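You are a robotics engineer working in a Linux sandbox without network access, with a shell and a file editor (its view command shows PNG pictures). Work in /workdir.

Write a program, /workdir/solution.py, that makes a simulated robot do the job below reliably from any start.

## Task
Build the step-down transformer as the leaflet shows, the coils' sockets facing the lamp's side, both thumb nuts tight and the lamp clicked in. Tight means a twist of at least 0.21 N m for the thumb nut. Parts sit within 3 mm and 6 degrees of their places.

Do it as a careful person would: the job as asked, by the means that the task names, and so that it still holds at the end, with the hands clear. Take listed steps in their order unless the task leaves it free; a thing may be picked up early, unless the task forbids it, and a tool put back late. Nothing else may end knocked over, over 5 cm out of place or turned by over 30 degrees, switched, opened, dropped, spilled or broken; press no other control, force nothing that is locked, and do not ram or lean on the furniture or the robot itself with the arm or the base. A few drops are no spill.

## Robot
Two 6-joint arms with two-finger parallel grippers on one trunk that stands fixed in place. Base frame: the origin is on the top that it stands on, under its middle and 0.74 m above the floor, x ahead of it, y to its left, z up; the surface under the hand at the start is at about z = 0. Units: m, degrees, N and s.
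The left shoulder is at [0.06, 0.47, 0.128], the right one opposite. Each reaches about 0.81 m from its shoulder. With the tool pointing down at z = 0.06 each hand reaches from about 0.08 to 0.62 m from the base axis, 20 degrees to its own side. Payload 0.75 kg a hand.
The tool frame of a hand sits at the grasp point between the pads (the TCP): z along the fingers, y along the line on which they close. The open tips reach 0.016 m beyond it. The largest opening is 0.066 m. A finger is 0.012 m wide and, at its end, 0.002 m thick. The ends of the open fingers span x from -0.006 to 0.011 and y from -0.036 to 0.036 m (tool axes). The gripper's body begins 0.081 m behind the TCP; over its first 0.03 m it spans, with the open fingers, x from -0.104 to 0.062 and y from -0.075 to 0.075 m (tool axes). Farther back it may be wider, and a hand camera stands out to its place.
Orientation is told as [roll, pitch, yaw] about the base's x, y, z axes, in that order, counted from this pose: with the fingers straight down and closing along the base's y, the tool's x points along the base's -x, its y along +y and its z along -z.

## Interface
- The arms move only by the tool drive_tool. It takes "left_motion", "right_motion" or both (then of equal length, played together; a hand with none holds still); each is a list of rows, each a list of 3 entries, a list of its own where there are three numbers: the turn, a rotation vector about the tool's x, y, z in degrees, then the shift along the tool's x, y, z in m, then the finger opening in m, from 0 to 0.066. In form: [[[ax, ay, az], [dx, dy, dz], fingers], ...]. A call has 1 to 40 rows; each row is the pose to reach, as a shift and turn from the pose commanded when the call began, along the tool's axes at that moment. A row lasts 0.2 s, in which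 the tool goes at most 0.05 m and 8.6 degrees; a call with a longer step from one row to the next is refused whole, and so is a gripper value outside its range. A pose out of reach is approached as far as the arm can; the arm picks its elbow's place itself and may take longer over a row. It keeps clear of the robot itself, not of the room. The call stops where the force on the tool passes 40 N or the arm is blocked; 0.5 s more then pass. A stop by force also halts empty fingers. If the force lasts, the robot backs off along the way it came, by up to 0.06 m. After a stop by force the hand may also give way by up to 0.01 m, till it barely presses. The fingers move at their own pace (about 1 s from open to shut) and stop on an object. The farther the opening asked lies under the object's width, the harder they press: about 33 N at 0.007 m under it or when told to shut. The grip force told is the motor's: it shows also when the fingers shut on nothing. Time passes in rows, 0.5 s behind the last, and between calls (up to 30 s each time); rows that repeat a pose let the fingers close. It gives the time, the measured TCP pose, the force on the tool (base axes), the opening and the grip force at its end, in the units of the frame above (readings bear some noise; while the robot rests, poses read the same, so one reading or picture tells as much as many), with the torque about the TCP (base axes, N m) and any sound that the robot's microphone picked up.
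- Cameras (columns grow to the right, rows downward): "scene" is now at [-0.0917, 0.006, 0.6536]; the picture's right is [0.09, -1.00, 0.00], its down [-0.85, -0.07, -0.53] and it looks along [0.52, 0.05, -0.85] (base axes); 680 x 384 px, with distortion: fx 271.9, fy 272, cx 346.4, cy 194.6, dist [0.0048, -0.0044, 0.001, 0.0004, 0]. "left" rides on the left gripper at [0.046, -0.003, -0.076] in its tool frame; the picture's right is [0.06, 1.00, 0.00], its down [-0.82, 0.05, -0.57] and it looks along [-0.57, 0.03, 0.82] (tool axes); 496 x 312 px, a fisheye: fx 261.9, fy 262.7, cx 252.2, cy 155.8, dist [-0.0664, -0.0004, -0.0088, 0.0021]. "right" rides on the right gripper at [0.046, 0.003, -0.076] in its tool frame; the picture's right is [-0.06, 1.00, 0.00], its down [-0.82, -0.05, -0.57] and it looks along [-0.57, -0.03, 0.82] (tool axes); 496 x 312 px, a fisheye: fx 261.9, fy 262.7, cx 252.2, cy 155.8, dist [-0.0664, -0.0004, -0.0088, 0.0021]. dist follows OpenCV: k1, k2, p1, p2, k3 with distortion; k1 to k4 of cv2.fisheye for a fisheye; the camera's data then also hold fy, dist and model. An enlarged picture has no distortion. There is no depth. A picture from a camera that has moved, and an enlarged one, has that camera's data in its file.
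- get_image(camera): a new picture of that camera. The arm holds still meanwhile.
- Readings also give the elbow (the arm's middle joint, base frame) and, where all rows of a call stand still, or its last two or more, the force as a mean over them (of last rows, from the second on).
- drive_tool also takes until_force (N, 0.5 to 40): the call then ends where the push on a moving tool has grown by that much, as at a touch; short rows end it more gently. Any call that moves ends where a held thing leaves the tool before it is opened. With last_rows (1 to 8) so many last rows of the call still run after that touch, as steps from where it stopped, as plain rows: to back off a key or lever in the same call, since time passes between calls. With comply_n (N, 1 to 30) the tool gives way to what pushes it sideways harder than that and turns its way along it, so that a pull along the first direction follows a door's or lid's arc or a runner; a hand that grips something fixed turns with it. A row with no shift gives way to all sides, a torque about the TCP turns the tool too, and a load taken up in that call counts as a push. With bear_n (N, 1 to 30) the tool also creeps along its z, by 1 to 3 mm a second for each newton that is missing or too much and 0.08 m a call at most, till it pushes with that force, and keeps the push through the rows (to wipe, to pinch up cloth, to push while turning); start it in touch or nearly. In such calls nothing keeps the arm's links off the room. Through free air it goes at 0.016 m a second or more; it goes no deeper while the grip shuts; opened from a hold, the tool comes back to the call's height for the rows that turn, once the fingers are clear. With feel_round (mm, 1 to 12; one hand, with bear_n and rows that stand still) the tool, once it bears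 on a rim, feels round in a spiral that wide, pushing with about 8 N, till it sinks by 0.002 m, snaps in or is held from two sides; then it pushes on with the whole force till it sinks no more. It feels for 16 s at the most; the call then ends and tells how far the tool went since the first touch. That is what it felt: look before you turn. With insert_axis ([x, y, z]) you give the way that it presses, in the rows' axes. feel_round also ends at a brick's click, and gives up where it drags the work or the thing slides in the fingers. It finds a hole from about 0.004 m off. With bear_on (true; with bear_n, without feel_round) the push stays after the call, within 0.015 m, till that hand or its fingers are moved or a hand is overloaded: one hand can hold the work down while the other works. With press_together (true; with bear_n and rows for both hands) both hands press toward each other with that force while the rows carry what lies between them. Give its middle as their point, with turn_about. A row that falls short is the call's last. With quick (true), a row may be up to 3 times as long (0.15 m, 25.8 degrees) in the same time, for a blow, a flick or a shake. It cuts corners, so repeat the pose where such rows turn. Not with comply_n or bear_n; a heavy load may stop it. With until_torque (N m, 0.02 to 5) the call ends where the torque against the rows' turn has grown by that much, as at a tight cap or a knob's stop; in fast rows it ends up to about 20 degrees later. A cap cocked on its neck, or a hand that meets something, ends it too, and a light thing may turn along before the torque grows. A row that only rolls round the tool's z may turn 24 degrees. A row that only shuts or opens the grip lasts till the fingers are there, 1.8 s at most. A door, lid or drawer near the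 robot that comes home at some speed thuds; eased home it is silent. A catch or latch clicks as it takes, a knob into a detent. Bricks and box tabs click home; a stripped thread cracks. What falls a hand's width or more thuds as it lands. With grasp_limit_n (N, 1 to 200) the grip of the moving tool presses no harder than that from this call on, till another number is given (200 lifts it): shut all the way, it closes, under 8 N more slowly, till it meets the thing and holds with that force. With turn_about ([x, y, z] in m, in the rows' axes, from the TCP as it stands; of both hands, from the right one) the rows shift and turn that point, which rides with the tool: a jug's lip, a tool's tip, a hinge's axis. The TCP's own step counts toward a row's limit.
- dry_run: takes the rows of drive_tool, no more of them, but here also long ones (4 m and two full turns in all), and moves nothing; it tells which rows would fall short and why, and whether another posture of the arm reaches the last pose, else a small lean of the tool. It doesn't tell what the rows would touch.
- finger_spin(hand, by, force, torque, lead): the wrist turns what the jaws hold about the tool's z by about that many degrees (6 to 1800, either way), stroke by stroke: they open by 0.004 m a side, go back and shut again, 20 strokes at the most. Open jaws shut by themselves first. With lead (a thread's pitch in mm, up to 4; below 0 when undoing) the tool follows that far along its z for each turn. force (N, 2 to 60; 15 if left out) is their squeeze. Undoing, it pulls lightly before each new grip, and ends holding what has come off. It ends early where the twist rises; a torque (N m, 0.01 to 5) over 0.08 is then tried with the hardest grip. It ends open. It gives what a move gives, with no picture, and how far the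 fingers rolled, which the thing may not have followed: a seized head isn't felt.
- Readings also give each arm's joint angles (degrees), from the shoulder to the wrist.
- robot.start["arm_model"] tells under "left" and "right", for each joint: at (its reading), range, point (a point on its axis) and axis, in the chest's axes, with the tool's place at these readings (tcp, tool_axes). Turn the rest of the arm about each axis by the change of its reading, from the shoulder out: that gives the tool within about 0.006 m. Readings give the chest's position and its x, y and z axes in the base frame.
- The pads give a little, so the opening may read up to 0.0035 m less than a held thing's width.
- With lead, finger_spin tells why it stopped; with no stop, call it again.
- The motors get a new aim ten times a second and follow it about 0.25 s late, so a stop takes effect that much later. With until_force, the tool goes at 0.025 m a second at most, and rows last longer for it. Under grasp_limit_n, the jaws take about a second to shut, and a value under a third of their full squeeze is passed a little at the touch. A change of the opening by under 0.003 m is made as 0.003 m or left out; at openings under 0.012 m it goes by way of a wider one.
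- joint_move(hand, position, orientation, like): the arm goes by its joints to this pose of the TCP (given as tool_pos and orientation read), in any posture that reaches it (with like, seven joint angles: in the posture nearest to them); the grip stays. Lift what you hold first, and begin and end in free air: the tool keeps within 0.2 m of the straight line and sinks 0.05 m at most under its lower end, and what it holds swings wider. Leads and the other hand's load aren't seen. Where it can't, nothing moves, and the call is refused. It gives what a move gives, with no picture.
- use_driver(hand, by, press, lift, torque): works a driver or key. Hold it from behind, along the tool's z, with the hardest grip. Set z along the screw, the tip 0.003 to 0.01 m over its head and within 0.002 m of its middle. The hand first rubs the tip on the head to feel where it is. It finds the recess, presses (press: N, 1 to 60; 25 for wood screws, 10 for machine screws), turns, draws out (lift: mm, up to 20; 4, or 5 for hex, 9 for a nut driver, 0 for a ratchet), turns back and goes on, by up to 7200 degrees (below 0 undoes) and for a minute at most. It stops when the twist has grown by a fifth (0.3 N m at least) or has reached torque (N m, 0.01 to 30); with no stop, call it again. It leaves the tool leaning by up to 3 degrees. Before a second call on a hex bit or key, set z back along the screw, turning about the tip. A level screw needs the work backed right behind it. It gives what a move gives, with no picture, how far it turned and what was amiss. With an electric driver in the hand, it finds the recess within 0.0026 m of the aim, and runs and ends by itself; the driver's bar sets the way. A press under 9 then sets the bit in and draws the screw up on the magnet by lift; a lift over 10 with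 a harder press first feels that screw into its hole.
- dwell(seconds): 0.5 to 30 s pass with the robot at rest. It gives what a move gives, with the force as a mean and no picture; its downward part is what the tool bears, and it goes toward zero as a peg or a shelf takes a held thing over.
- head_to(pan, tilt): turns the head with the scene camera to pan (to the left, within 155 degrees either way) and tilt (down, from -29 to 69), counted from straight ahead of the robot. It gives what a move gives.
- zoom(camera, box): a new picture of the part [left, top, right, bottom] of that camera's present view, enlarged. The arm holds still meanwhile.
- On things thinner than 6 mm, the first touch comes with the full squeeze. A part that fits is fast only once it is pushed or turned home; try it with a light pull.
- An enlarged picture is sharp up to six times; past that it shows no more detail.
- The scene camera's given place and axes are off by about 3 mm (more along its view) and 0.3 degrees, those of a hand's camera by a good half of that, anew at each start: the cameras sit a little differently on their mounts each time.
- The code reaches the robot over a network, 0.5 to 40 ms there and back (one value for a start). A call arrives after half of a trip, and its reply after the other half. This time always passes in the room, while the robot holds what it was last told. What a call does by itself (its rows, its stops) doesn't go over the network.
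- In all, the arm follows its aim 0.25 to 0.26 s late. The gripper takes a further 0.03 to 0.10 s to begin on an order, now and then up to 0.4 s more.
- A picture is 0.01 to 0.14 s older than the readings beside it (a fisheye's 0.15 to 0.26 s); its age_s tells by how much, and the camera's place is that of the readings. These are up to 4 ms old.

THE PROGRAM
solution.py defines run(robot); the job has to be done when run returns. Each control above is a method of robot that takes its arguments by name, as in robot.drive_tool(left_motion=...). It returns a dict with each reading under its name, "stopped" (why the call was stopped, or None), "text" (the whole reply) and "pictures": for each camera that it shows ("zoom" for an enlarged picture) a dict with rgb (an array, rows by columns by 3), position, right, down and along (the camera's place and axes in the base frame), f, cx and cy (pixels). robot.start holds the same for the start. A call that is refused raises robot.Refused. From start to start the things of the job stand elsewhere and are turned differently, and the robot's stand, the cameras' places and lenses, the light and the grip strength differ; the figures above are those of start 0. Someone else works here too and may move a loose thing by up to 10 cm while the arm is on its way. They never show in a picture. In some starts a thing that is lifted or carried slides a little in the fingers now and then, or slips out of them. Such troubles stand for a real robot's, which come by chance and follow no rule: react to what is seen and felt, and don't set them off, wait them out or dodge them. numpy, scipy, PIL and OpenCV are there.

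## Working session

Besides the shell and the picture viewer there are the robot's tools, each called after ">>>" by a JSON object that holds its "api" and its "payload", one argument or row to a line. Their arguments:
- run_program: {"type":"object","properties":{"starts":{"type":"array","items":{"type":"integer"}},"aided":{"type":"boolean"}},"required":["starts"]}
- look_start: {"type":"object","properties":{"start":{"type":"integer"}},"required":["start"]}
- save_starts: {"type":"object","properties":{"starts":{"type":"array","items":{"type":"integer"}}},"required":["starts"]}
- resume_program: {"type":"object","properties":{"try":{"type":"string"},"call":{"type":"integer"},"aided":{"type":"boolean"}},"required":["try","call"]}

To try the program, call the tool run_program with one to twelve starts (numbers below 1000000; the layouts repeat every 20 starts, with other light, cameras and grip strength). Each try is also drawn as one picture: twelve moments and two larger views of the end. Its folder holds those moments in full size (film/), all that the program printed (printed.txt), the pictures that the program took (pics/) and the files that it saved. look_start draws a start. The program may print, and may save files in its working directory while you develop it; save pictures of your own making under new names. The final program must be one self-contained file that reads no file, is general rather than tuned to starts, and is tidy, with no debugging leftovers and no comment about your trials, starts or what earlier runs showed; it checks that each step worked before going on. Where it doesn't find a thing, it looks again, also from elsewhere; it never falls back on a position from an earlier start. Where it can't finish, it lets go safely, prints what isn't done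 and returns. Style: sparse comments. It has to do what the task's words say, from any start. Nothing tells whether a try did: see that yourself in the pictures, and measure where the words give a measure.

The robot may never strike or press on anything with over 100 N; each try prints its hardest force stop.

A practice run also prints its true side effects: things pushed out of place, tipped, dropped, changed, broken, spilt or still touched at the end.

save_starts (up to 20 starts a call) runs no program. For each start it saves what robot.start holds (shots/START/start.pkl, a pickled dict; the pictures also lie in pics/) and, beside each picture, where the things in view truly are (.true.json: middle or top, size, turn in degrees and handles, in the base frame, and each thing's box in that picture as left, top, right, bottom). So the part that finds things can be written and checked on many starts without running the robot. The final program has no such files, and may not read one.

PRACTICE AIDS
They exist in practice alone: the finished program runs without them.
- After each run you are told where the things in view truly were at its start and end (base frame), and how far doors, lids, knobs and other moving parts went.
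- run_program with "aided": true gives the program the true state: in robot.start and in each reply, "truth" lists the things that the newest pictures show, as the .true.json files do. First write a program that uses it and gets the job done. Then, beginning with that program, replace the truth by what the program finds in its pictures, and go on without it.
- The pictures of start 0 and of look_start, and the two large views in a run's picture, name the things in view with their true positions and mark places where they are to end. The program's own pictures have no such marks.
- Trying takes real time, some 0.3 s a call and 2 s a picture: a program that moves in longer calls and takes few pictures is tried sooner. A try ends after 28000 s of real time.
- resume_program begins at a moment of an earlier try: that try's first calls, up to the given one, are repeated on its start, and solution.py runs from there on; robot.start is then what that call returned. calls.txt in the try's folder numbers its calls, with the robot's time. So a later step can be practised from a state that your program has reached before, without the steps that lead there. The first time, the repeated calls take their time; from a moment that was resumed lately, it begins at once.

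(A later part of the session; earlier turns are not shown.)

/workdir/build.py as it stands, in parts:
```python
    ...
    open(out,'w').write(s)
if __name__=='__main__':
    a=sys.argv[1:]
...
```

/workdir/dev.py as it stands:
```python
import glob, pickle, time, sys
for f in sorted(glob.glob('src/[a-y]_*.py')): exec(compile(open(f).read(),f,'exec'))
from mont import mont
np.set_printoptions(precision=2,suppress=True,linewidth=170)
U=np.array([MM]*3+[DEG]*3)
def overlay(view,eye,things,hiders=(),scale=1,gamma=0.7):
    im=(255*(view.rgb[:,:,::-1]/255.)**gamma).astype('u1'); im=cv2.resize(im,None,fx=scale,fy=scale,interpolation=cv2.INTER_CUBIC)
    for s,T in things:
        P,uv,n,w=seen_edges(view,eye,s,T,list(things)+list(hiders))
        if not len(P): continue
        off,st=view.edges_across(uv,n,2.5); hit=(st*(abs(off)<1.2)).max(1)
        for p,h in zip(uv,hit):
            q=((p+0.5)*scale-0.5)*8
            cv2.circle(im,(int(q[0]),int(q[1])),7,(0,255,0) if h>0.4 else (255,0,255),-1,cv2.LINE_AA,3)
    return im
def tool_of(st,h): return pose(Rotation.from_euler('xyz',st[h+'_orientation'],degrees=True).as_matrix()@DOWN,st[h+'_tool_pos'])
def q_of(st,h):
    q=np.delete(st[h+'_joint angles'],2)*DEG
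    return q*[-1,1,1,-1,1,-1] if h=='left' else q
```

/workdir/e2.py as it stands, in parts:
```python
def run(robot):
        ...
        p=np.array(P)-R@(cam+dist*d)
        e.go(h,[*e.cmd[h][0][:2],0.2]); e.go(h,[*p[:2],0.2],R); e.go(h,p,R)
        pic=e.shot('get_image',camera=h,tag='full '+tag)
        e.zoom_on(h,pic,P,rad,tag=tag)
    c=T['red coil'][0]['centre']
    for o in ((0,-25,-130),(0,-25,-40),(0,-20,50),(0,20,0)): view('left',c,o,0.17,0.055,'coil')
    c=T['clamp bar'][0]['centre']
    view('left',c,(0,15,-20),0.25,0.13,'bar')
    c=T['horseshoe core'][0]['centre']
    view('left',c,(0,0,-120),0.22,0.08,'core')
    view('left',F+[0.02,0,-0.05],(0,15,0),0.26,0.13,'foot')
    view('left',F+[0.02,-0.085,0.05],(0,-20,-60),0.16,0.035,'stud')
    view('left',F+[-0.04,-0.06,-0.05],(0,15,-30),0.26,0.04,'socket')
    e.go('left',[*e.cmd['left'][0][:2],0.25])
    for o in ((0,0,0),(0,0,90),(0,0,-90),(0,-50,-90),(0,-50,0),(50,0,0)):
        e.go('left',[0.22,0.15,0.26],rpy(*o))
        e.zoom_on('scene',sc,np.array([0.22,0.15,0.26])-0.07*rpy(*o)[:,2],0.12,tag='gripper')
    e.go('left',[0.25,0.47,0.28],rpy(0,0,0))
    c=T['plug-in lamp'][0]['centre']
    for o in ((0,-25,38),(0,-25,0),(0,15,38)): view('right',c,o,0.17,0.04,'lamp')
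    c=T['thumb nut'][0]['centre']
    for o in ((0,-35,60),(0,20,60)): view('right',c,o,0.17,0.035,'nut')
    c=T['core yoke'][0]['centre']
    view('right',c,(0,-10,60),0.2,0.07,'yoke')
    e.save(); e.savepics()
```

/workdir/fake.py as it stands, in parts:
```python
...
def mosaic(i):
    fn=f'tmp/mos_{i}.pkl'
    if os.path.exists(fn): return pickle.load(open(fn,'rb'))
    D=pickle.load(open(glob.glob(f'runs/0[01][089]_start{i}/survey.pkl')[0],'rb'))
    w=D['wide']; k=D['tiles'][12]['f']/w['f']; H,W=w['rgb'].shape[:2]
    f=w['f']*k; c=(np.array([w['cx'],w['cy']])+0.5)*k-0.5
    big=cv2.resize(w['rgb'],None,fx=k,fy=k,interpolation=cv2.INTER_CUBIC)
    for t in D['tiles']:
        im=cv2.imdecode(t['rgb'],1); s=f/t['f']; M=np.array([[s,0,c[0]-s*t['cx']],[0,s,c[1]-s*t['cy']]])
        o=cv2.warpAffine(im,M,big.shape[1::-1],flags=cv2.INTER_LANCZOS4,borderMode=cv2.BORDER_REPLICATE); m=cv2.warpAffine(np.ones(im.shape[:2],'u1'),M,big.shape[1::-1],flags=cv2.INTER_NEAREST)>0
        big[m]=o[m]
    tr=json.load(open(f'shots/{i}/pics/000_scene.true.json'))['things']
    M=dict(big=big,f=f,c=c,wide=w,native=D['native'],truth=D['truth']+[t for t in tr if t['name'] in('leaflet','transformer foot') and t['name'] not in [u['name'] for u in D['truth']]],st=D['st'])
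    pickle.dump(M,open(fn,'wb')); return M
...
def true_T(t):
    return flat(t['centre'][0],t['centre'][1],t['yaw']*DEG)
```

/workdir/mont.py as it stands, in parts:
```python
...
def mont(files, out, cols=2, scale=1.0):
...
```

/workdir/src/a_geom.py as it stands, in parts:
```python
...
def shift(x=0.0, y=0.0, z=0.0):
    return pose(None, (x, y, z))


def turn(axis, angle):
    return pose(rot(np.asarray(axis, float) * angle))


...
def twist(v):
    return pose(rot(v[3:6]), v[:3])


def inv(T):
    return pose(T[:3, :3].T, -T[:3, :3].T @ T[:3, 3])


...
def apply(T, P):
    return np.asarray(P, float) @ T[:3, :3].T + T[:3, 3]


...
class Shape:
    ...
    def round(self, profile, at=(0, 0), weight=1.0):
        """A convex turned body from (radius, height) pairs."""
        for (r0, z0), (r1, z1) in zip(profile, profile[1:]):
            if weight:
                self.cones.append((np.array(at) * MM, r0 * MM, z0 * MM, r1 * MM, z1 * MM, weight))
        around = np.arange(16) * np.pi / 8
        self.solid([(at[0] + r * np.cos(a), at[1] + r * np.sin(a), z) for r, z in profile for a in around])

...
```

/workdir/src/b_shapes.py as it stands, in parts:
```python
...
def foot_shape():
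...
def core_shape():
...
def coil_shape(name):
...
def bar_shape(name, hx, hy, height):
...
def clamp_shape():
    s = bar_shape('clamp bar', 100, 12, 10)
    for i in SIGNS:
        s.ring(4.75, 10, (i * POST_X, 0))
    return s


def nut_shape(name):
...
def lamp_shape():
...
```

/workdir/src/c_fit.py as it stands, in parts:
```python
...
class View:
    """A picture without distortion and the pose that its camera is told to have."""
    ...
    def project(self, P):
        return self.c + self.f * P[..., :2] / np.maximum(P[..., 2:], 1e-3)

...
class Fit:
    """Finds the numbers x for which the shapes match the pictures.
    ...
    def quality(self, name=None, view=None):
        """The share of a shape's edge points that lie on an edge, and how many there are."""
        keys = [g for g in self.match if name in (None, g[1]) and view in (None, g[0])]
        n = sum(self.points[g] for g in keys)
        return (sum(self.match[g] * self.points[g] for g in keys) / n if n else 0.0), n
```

View /workdir/tmp/a.png

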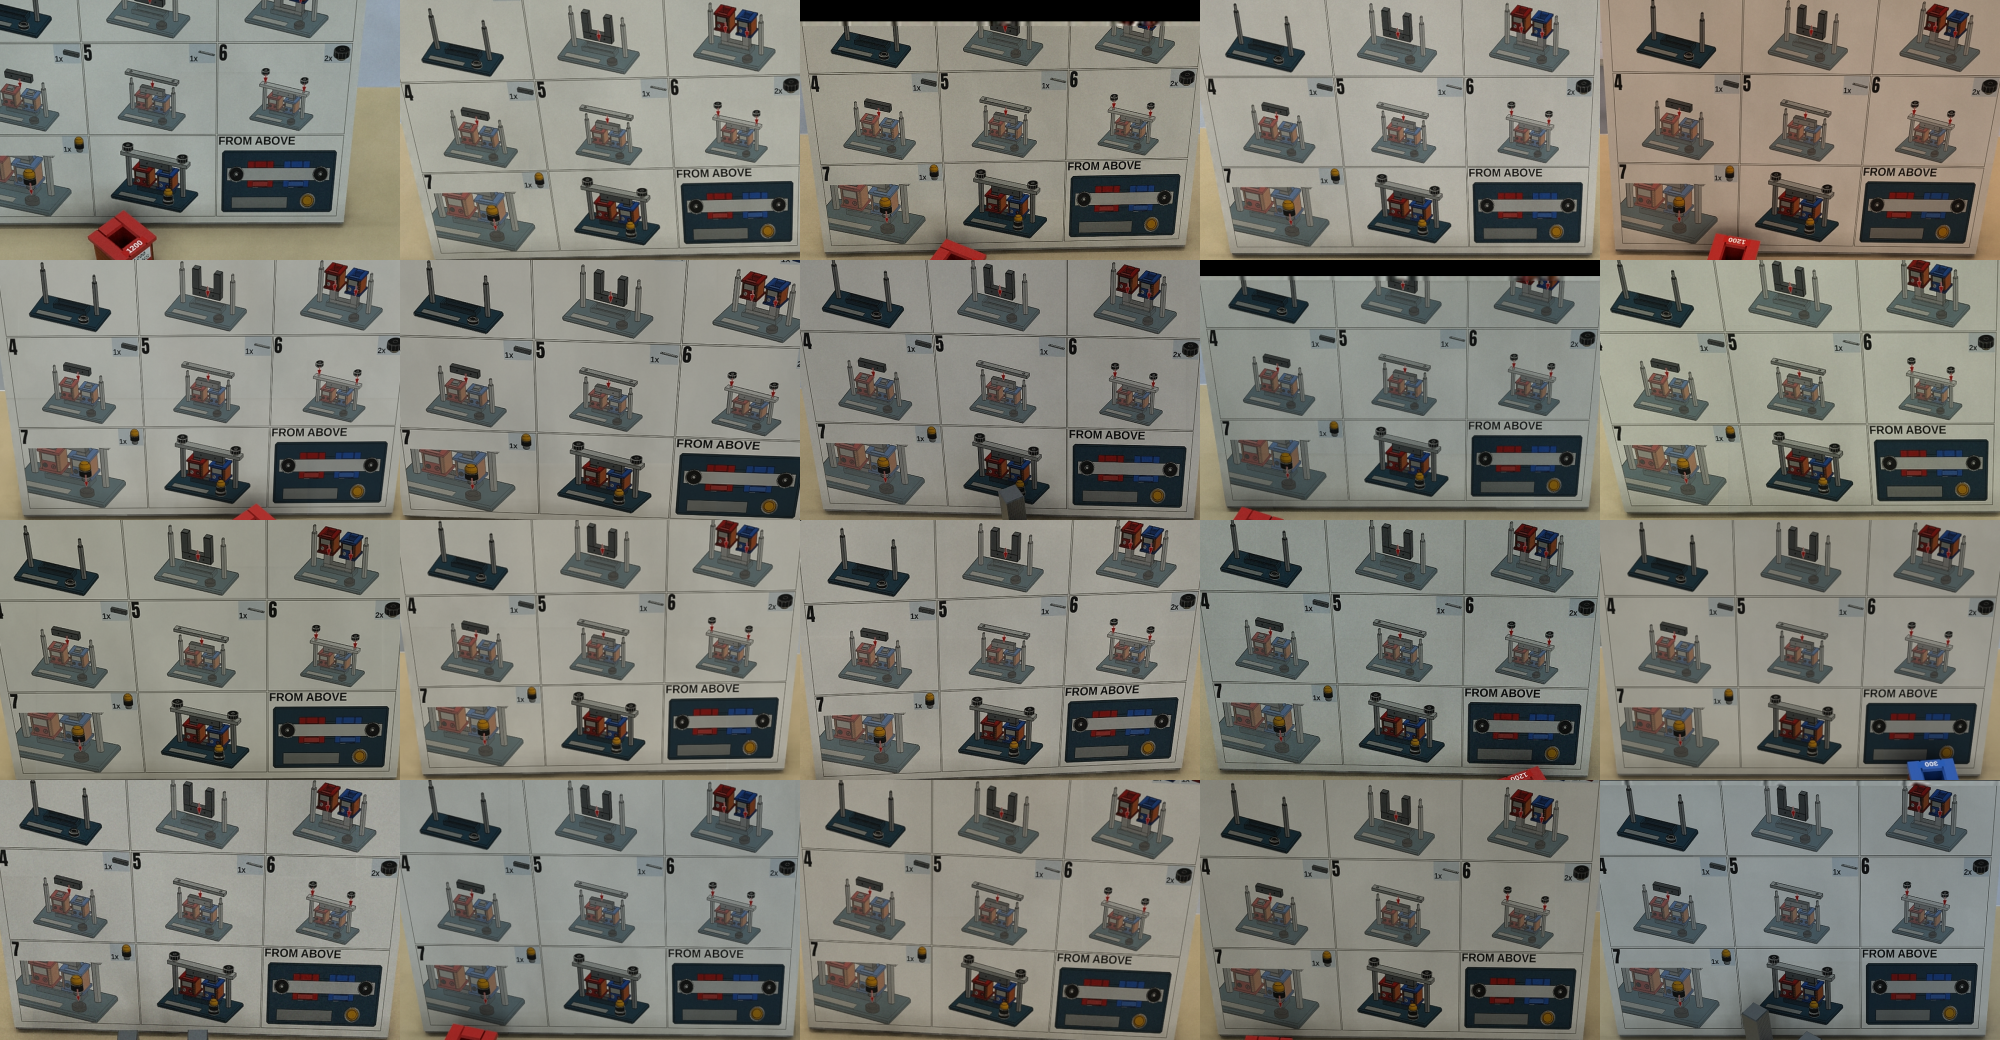

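View /workdir/tmp/b.png

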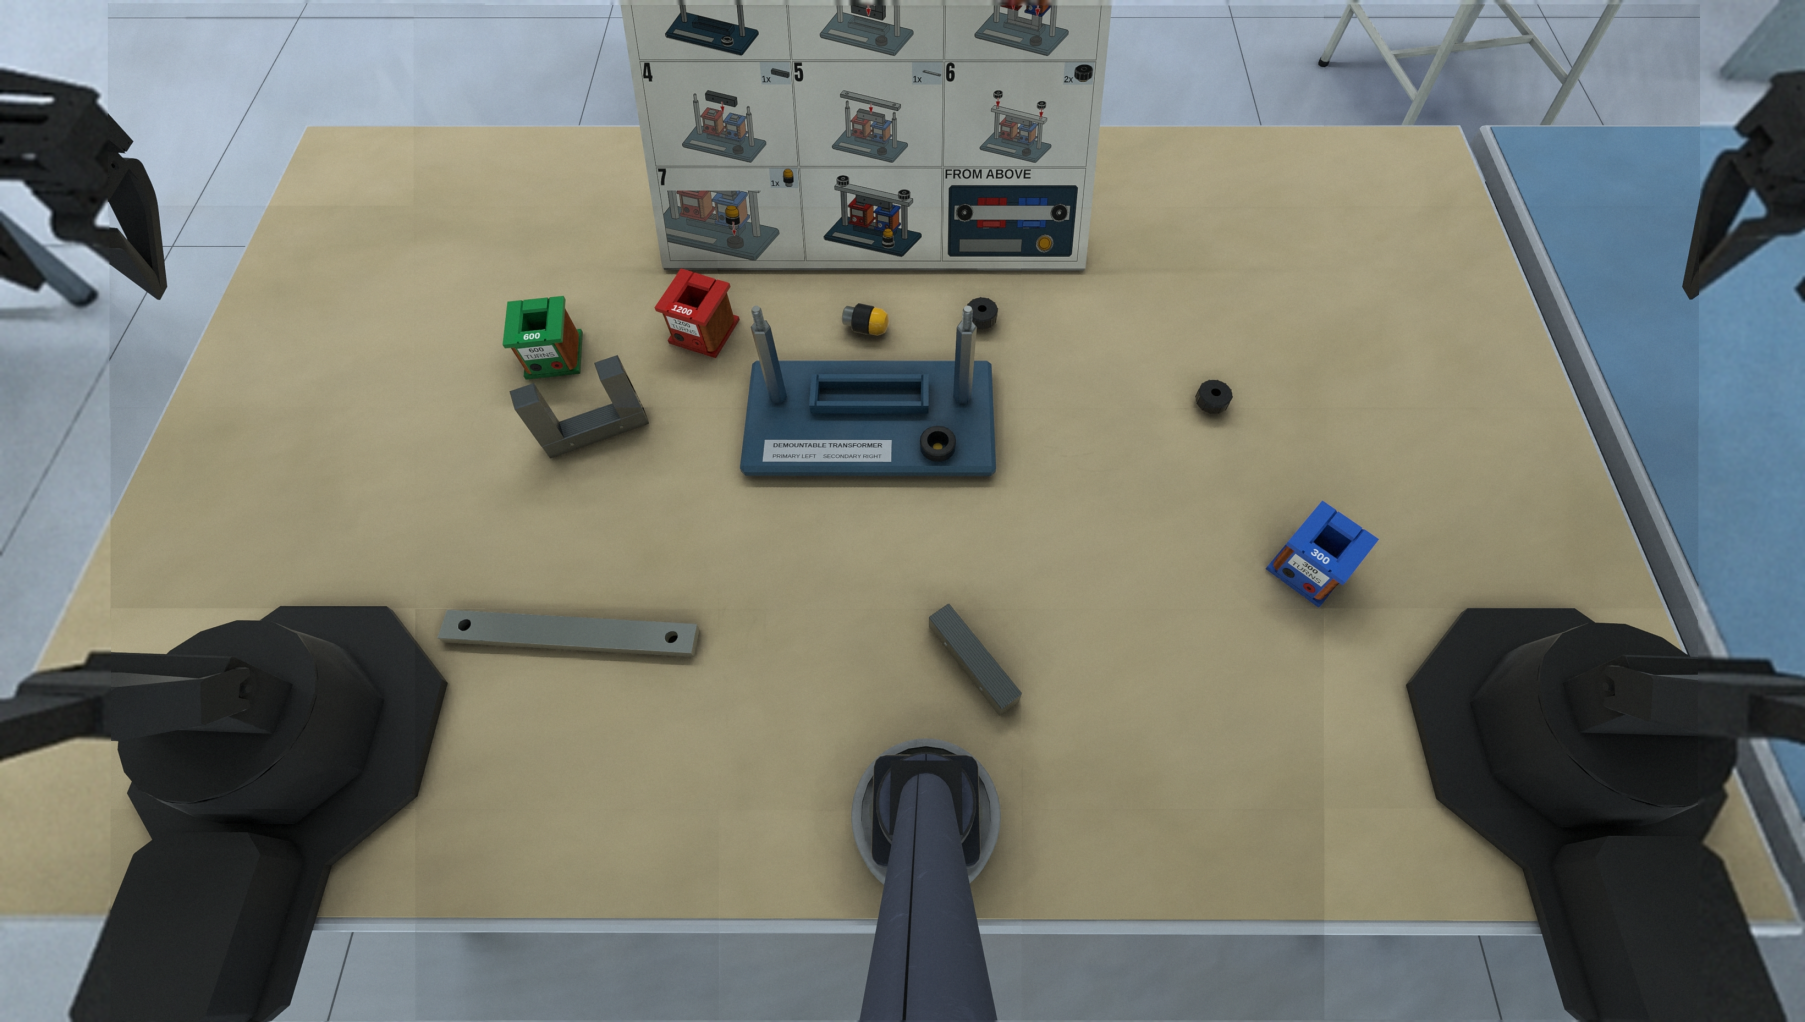

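```bash
cd /workdir && python3 - <<'E'
from fake import *
M=mosaic(8); v=View(M['wide'])
def back(u,w,z=0):
    d=v.T[:3,:3]@np.r_[(np.array([u,w])/0.55-M['c'])/M['f'],1]; return v.T[:3,3]+d*(z-v.T[2,3])/d[2]
for n,p in dict(leafL=(662,270),leafR=(1086,270),t1=(307,127),t2=(1461,127),t3=(1795,922),t4=(110,517),t5=(330,920)).items(): print(n,back(*p)*1000)
for p in[(281,606),(388,606),(447,683),(418,795),(330,865),(290,1005)]: print('baseL',back(*p,z=0.01)*1000)
for p in[(853,815),(999,815),(926,738)]: print('mast',back(*p,z=0.01)*1000)
print([t for t in M['truth'] if t['name']=='leaflet'], v.T[:3,3])
# leaflet side edges: intersect with planes y=const
for p,y in(((620,0),0.052+0.21),((1112,0),0.052-0.21),((662,266),0.262),((1086,266),-0.158)):
    d=v.T[:3,:3]@np.r_[(np.array(p)/0.55-M['c'])/M['f'],1]; print(p,(v.T[:3,3]+d*(y-v.T[1,3])/d[1])*1000)
ims=[cv2.resize(mosaic(i)['wide']['rgb'][:,:,::-1],None,fx=0.72,fy=0.72,interpolation=cv2.INTER_AREA) for i in range(20)]
mont(ims,'tmp/a.png',4,1)
E
```

```text
leafL [535.97 261.89   0.  ]
leafR [ 536.22 -164.47    0.  ]
t1 [750.82 690.9    0.  ]
t2 [ 751.57 -604.44    0.  ]
t3 [ -59.2  -595.07    0.  ]
t4 [253.64 692.3    0.  ]
t5 [-58.55 404.11   0.  ]
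baseL [167.96 510.09  10.  ]
baseL [168.01 424.98  10.  ]
baseL [104.95 361.72  10.  ]
baseL [ 22.32 361.11  10.  ]
baseL [-24.57 409.03  10.  ]
baseL [-108.97  407.62   10.  ]
mast [ 8.77 49.04 10.  ]
mast [  8.83 -54.43  10.  ]
mast [63.33 -2.78 10.  ]
[{'name': 'leaflet', 'centre': [0.621, 0.052, 0.133], 'size': [0.42, 0.193, 0.265], 'yaw': -90.0, 'tilt': 0, 'foot_top_z': [0.0, 0.265], 'box': [237, -4, 409, 105]}] [-0.1   0.    0.65]
(620, 0) [654.49 262.   200.21]
(1112, 0) [ 627.33 -158.    216.61]
(662, 266) [539.78 262.     1.62]
(1086, 266) [ 514.8  -158.     27.33]
```

View /workdir/tmp/a.png

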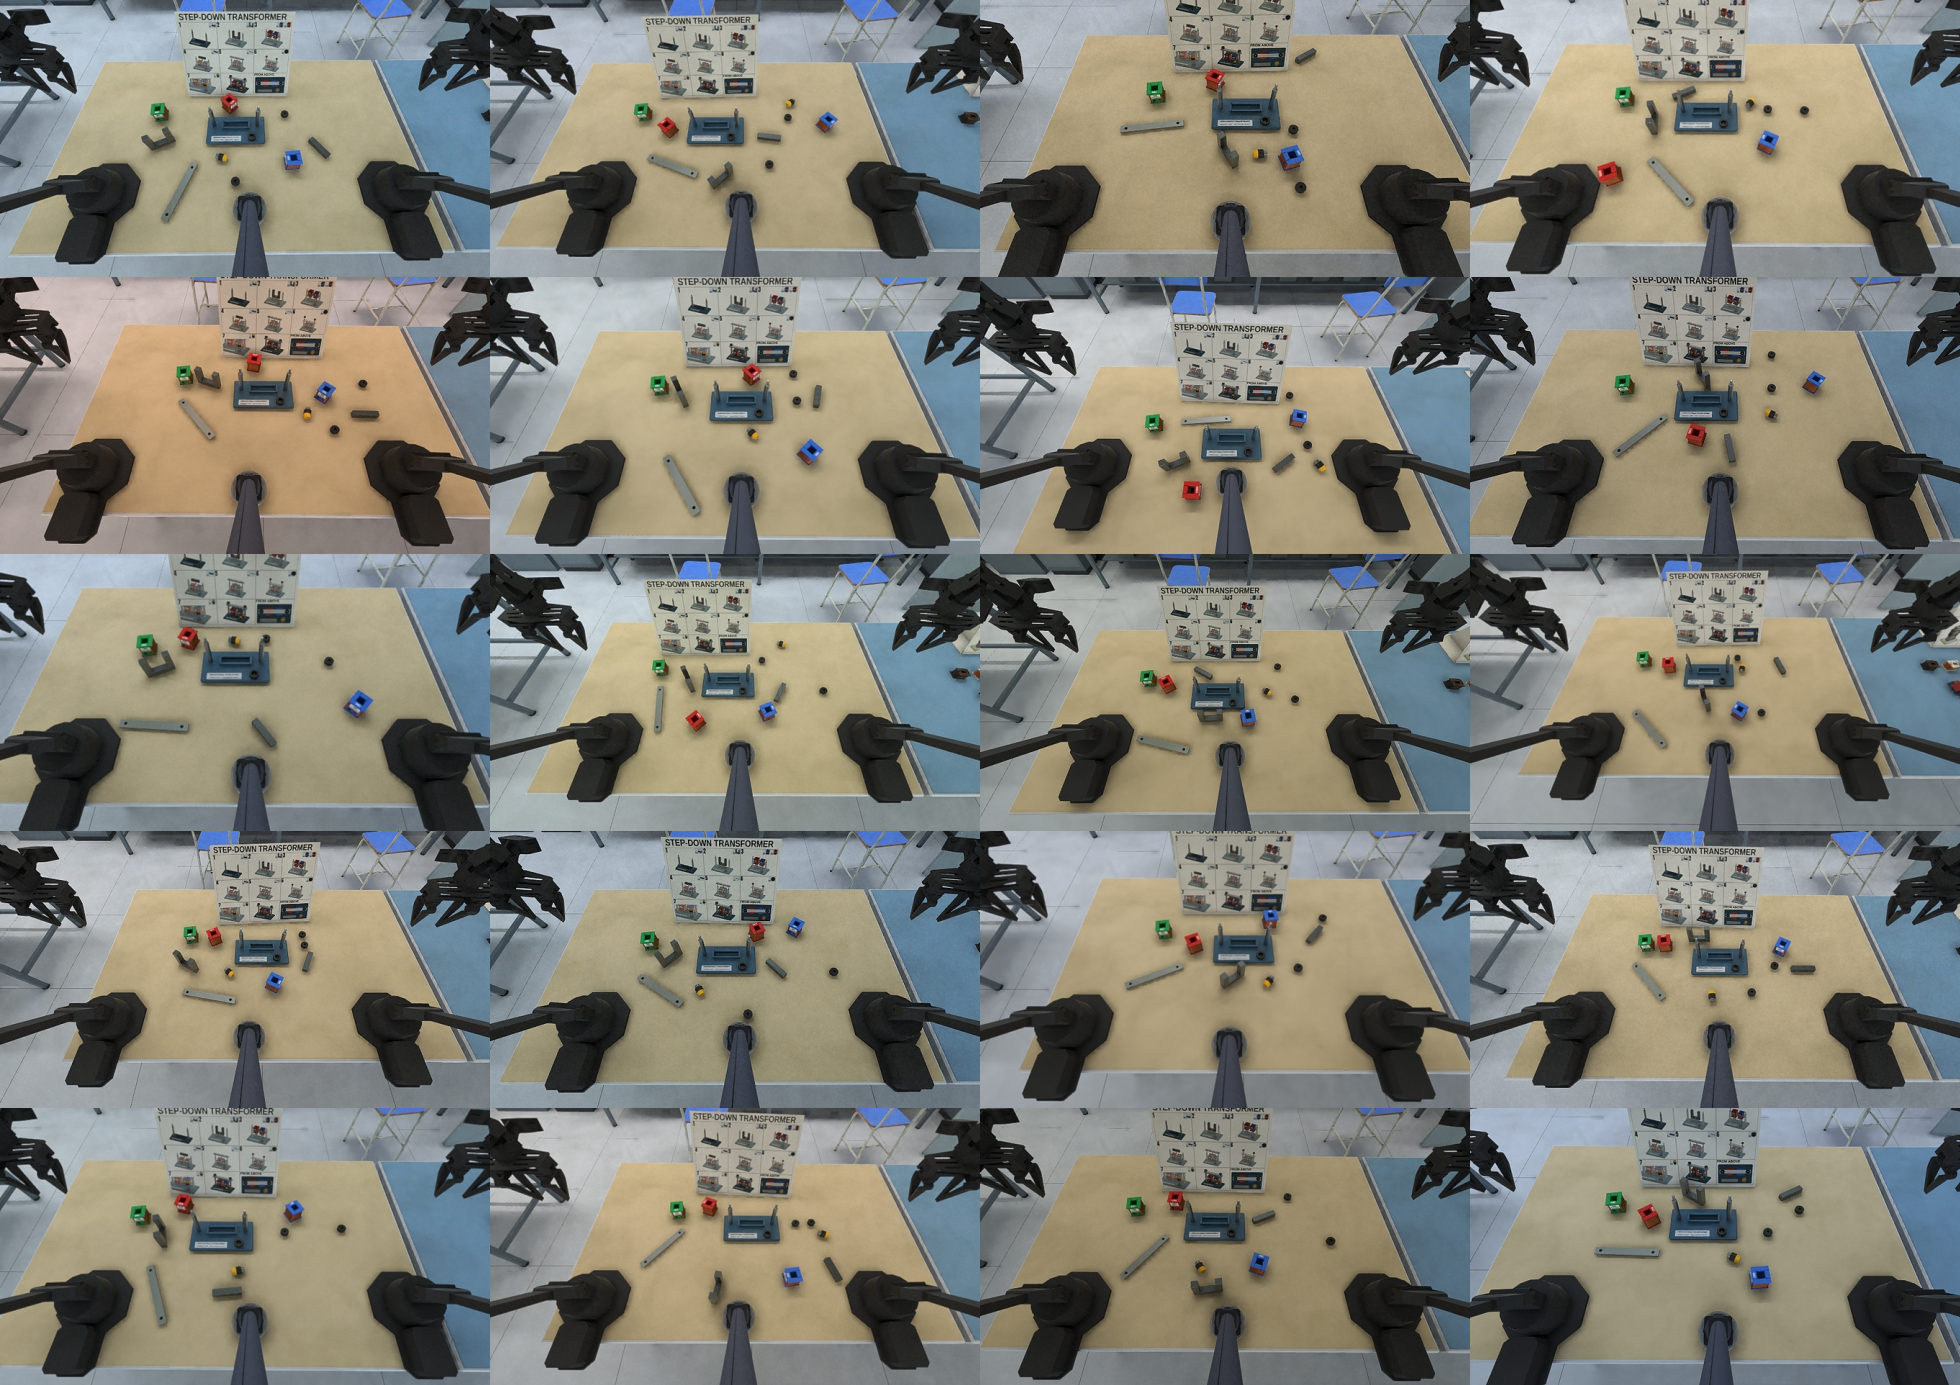

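```bash
cd /workdir && cat > m10.py <<'E'
from fake import *
SH={'horseshoe core':core_shape(),'red coil':coil_shape('r'),'blue coil':coil_shape('b'),'green coil':coil_shape('g'),'core yoke':bar_shape('y',45,10,20),'clamp bar':clamp_shape(),'thumb nut':nut_shape('n'),'plug-in lamp':lamp_shape(),'transformer foot':foot_shape()}
def TT(t):
    T=true_T(t)
    return T@shift(-0.0215,0,0.0135)@turn(Y,np.pi/2) if 'lamp' in t['name'] else T
def sil(v,E,s,T):
    m=np.zeros((v.h,v.w),'u1')
    for h in s.hulls: cv2.fillConvexPoly(m,cv2.convexHull(np.round(v.project(apply(inv(E)@T,h))).astype('i4')),1)
    return m
if __name__=='__main__':
  S={}
  for i in range(20):
    M=mosaic(i); v=View({**M['wide'],'rgb':M['big'],'f':M['f'],'cx':M['c'][0],'cy':M['c'][1]})
    th=[(t['name'],SH[t['name']],TT(t)) for t in M['truth'] if t['name'] in SH]
    F=Fit(lambda x:[(v,v.T@twist(x),[(s,T) for n,s,T in th],[])],[.003,.003,.006,.005,.005,.005],reaches=(16,8,4,2.5)); E=v.T@twist(F.x)
    for n,s,T in th:
        m=cv2.erode(sil(v,E,s,T),np.ones((5,5)))>0; ring=cv2.dilate(m.astype('u1'),np.ones((9,9)),iterations=12)>0; inner=cv2.dilate(m.astype('u1'),np.ones((9,9)),iterations=6)>0
        tab=np.median(v.rgb[ring&~inner],0); L=np.log((cv2.GaussianBlur(v.rgb,(0,0),1.2)[m]+12.)/(tab+12))
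        S.setdefault(n,[]).append(np.c_[L.mean(1),L[:,0]-L[:,2],L[:,1]-(L[:,0]+L[:,2])/2])
        sh=(cv2.dilate(m.astype('u1'),np.ones((9,9)),iterations=3)>0)&~(cv2.dilate(m.astype('u1'),np.ones((9,9)),iterations=1)>0); L=np.log((cv2.GaussianBlur(v.rgb,(0,0),1.2)[sh]+12.)/(tab+12))
        S.setdefault('shadow',[]).append(np.c_[L.mean(1),L[:,0]-L[:,2],L[:,1]-(L[:,0]+L[:,2])/2])
    print(i,F.x/U,'%.2f'%F.quality()[0],tab,'%.2f'%np.log((tab[0]+12)/(tab[2]+12)))
  pickle.dump(S,open('tmp/col.pkl','wb'))
  ims=[]
  for n,l in S.items():
    A=np.vstack(l); print(n,*[np.percentile(A[:,k],[5,25,50,75,95]) for k in range(3)],'medians sd',np.std([np.median(a,0) for a in l],0))
    row=[]
    for a,b in((1,0),(1,2)):
        H=np.histogram2d(A[:,b],A[:,a],bins=200,range=[[-2,1],[-2,2]] if b==0 else [[-1.5,1.5],[-2,2]])[0][::-1]; im=cv2.applyColorMap((255*np.log1p(H)/np.log1p(H.max())).astype('u1'),cv2.COLORMAP_INFERNO)
        im[:,::25]=np.maximum(im[:,::25],50); im[66 if b==0 else 100]=90; im[:,100]=90; cv2.putText(im,n,(3,12),0,0.45,(255,255,255)); row.append(im)
    ims.append(np.vstack(row))
  mont(ims,'tmp/a.png',5,1.5)
E
python3 m10.py
```

```text
0 [-0.   -2.76  4.62 -0.01  0.26  0.35] 0.75 [156. 150. 119.] 0.25
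1 [ 0.61  2.53 -2.56  0.21 -0.27 -0.13] 0.44 [169. 156. 123.] 0.29
2 [-4.63 -1.56 -0.74 -0.13  0.2   0.04] 0.45 [151. 136. 104.] 0.34
3 [ 0.84  2.95 -3.87  0.19 -0.2  -0.11] 0.80 [171. 156. 120.] 0.33
4 [ 3.38  1.22  0.33  0.   -0.11 -0.3 ] 0.79 [170. 137. 100.] 0.49
5 [-1.21  1.34 -1.    0.13 -0.25 -0.04] 0.82 [164. 151. 117.] 0.31
6 [-0.46 -0.2  -3.66  0.13 -0.06  0.07] 0.26 [153. 141. 108.] 0.32
7 [-0.82 -1.12 -0.16 -0.04 -0.09 -0.23] 0.78 [142. 130. 101.] 0.31
8 [-1.58 -0.33 -4.6  -0.03  0.05 -0.08] 0.30 [150. 143. 115.] 0.24
9 [ 0.41 -1.11 -0.9  -0.26  0.   -0.16] 0.77 [167. 156. 119.] 0.31
10 [-1.42 -1.78 -3.59  0.13  0.16 -0.04] 0.82 [157. 143. 108.] 0.34
11 [ 1.89 -0.95  1.34 -0.1   0.01 -0.23] 0.78 [162. 146. 111.] 0.35
12 [ 2.62 -2.16  3.54  0.07  0.05 -0.07] 0.82 [158. 143. 110.] 0.33
13 [-0.29  3.17 -5.65  0.04  0.12  0.01] 0.82 [141. 133. 105.] 0.27
14 [ 0.1  -1.03 -0.18  0.01  0.15 -0.14] 0.76 [151. 136. 107.] 0.31
15 [-0.14  0.5   2.09 -0.01  0.19 -0.27] 0.82 [157. 144. 111.] 0.32
16 [-0.1  -0.66 -4.6  -0.1   0.   -0.13] 0.77 [150. 140. 111.] 0.28
17 [2.34 0.38 0.88 0.13 0.05 0.18] 0.27 [159. 142. 107.] 0.36
18 [ 0.37 -0.41 -2.7   0.08  0.28  0.09] 0.34 [131. 118.  88.] 0.36
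19 [ 3.09  1.97  1.22  0.34  0.04 -0.2 ] 0.36 [133. 128. 105.] 0.21
horseshoe core [-1.13 -0.77 -0.65 -0.52 -0.29] [-0.39 -0.36 -0.18 -0.09 -0.03] [-0.06 -0.04 -0.03 -0.01  0.  ] medians sd [0.08 0.07 0.01]
shadow [-0.87 -0.39 -0.15 -0.03  0.05] [-0.3  -0.02 -0.    0.01  0.05] [-0.03 -0.01 -0.    0.    0.01] medians sd [0.07 0.02 0.01]
red coil [-1.75 -0.95 -0.69 -0.57 -0.08] [0.06 0.78 0.91 0.99 1.15] [-0.72 -0.64 -0.56 -0.1  -0.05] medians sd [0.08 0.03 0.07]
blue coil [-1.58 -0.83 -0.42 -0.32 -0.07] [-1.58 -1.45 -1.37 -0.39  0.8 ] [-0.27 -0.13 -0.1  -0.09 -0.05] medians sd [0.12 0.06 0.01]
core yoke [-0.91 -0.74 -0.61 -0.49 -0.37] [-0.39 -0.36 -0.35 -0.12 -0.03] [-0.05 -0.04 -0.03 -0.02  0.  ] medians sd [0.11 0.05 0.01]
clamp bar [-0.49 -0.24 -0.15 -0.01  0.05] [-0.31 -0.3  -0.03  0.    0.02] [-0.04 -0.03 -0.01 -0.    0.01] medians sd [0.1  0.14 0.01]
thumb nut [-1.73 -1.21 -1.11 -1.03 -0.73] [-0.34 -0.32 -0.3  -0.16 -0.02] [-0.08 -0.06 -0.05 -0.03 -0.01] medians sd [0.06 0.03 0.01]
plug-in lamp [-1.26 -1.13 -0.62 -0.37 -0.22] [-0.35 -0.32 -0.16  1.06  1.41] [-0.07 -0.05 -0.03  0.34  0.51] medians sd [0.18 0.27 0.07]
green coil [-1.79 -1.12 -0.79 -0.64  0.  ] [-0.9  -0.81 -0.6  -0.25  0.86] [-0.07  0.07  0.63  0.75  0.86] medians sd [0.04 0.05 0.03]
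transformer foot [-1.36 -0.81 -0.63 -0.55  0.13] [-0.92 -0.78 -0.74 -0.66 -0.31] [-0.06 -0.02 -0.01  0.    0.04] medians sd [0.02 0.01 0.  ]
```

View /workdir/tmp/a.png

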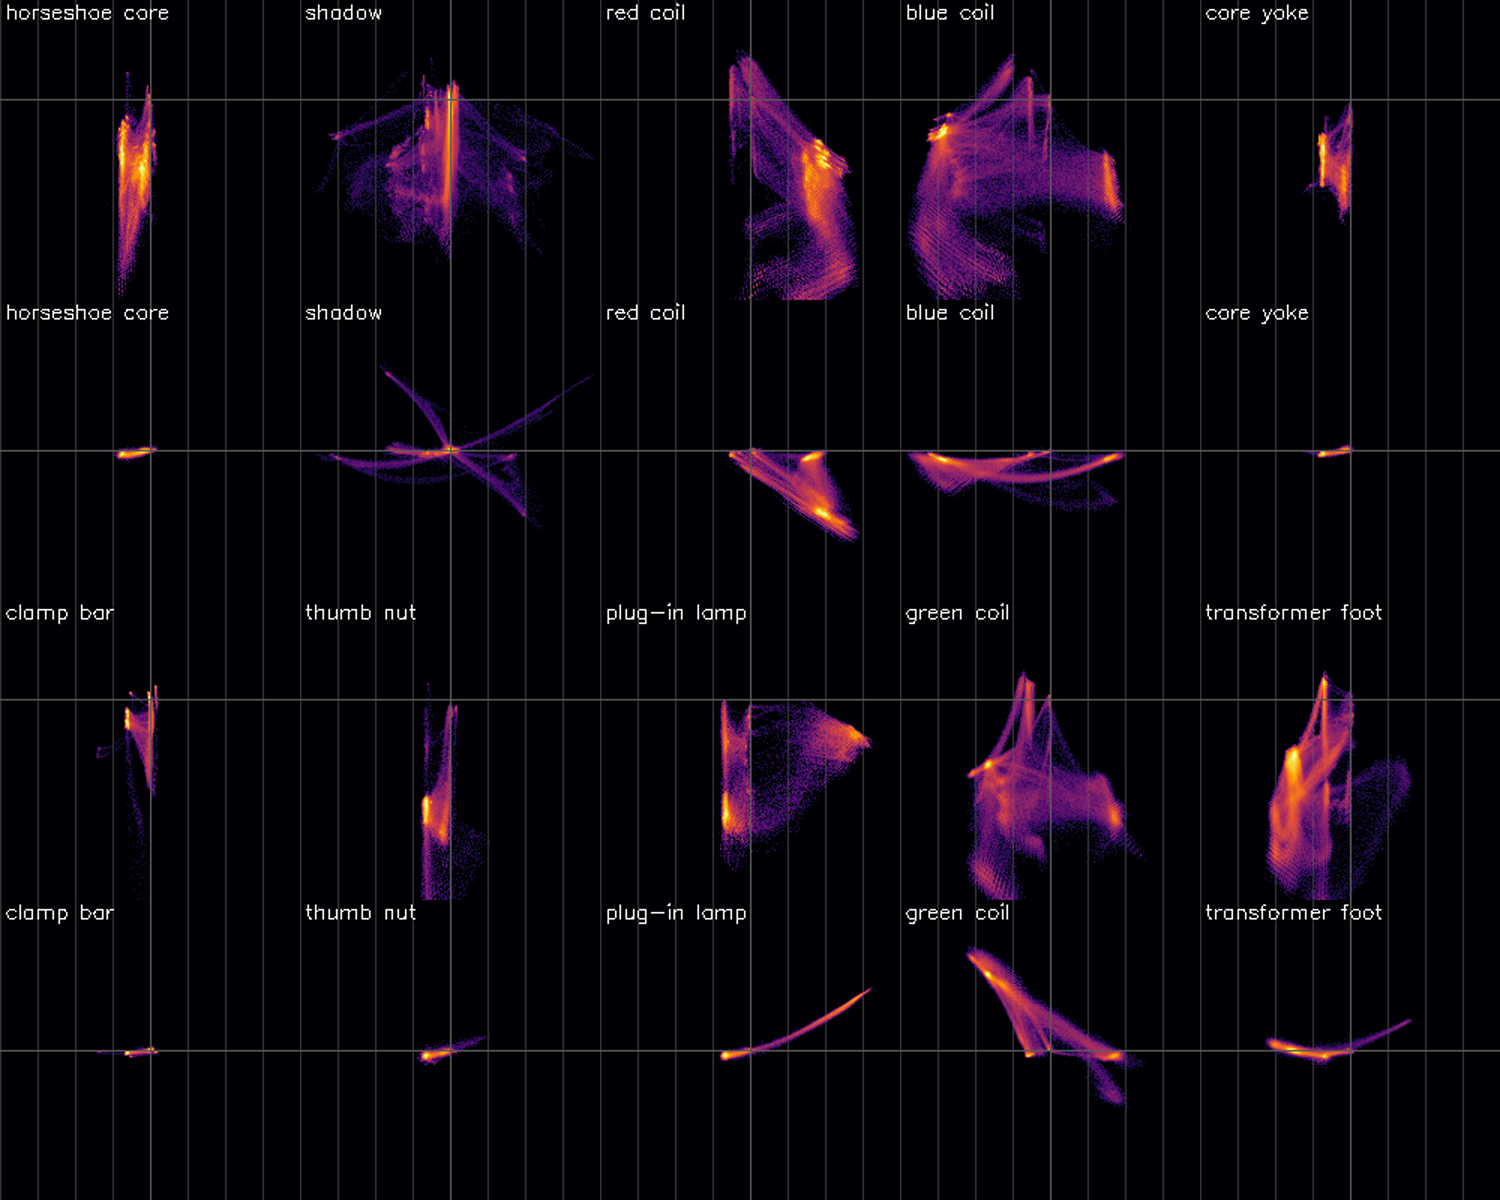

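```bash
cd /workdir && python3 - <<'E'
from m10 import *
ims=[]
for i in (8,6,7):
    M=mosaic(i); v=View({**M['wide'],'rgb':M['big'],'f':M['f'],'cx':M['c'][0],'cy':M['c'][1]})
    th=[(SH[t['name']],TT(t)) for t in M['truth'] if t['name'] in SH]
    im=overlay(v,v.T,th); H,W=im.shape[:2]; ims.append(im[int(H*.22):int(H*.8),int(W*.22):int(W*.8)])
    print(v.T[:3,3],M['st']['head pan, tilt'],M['wide']['f'],M['native']['f'],M['wide']['cx'],M['native']['cx'],M['wide']['cy'],M['native']['cy'])
mont(ims[:2],'tmp/a.png',1,0.85)
E
```

```text
[-0.1   0.    0.65] [0.0, 61.9] 326.0 327.1 346.9 346.4 195.7 194.6
[-0.1  -0.    0.65] [0.0, 61.9] 249.8 254.0 347.4 346.4 196.0 194.6
[-0.1   0.    0.65] [0.0, 62.1] 292.7 294.7 347.0 346.4 195.8 194.6
```

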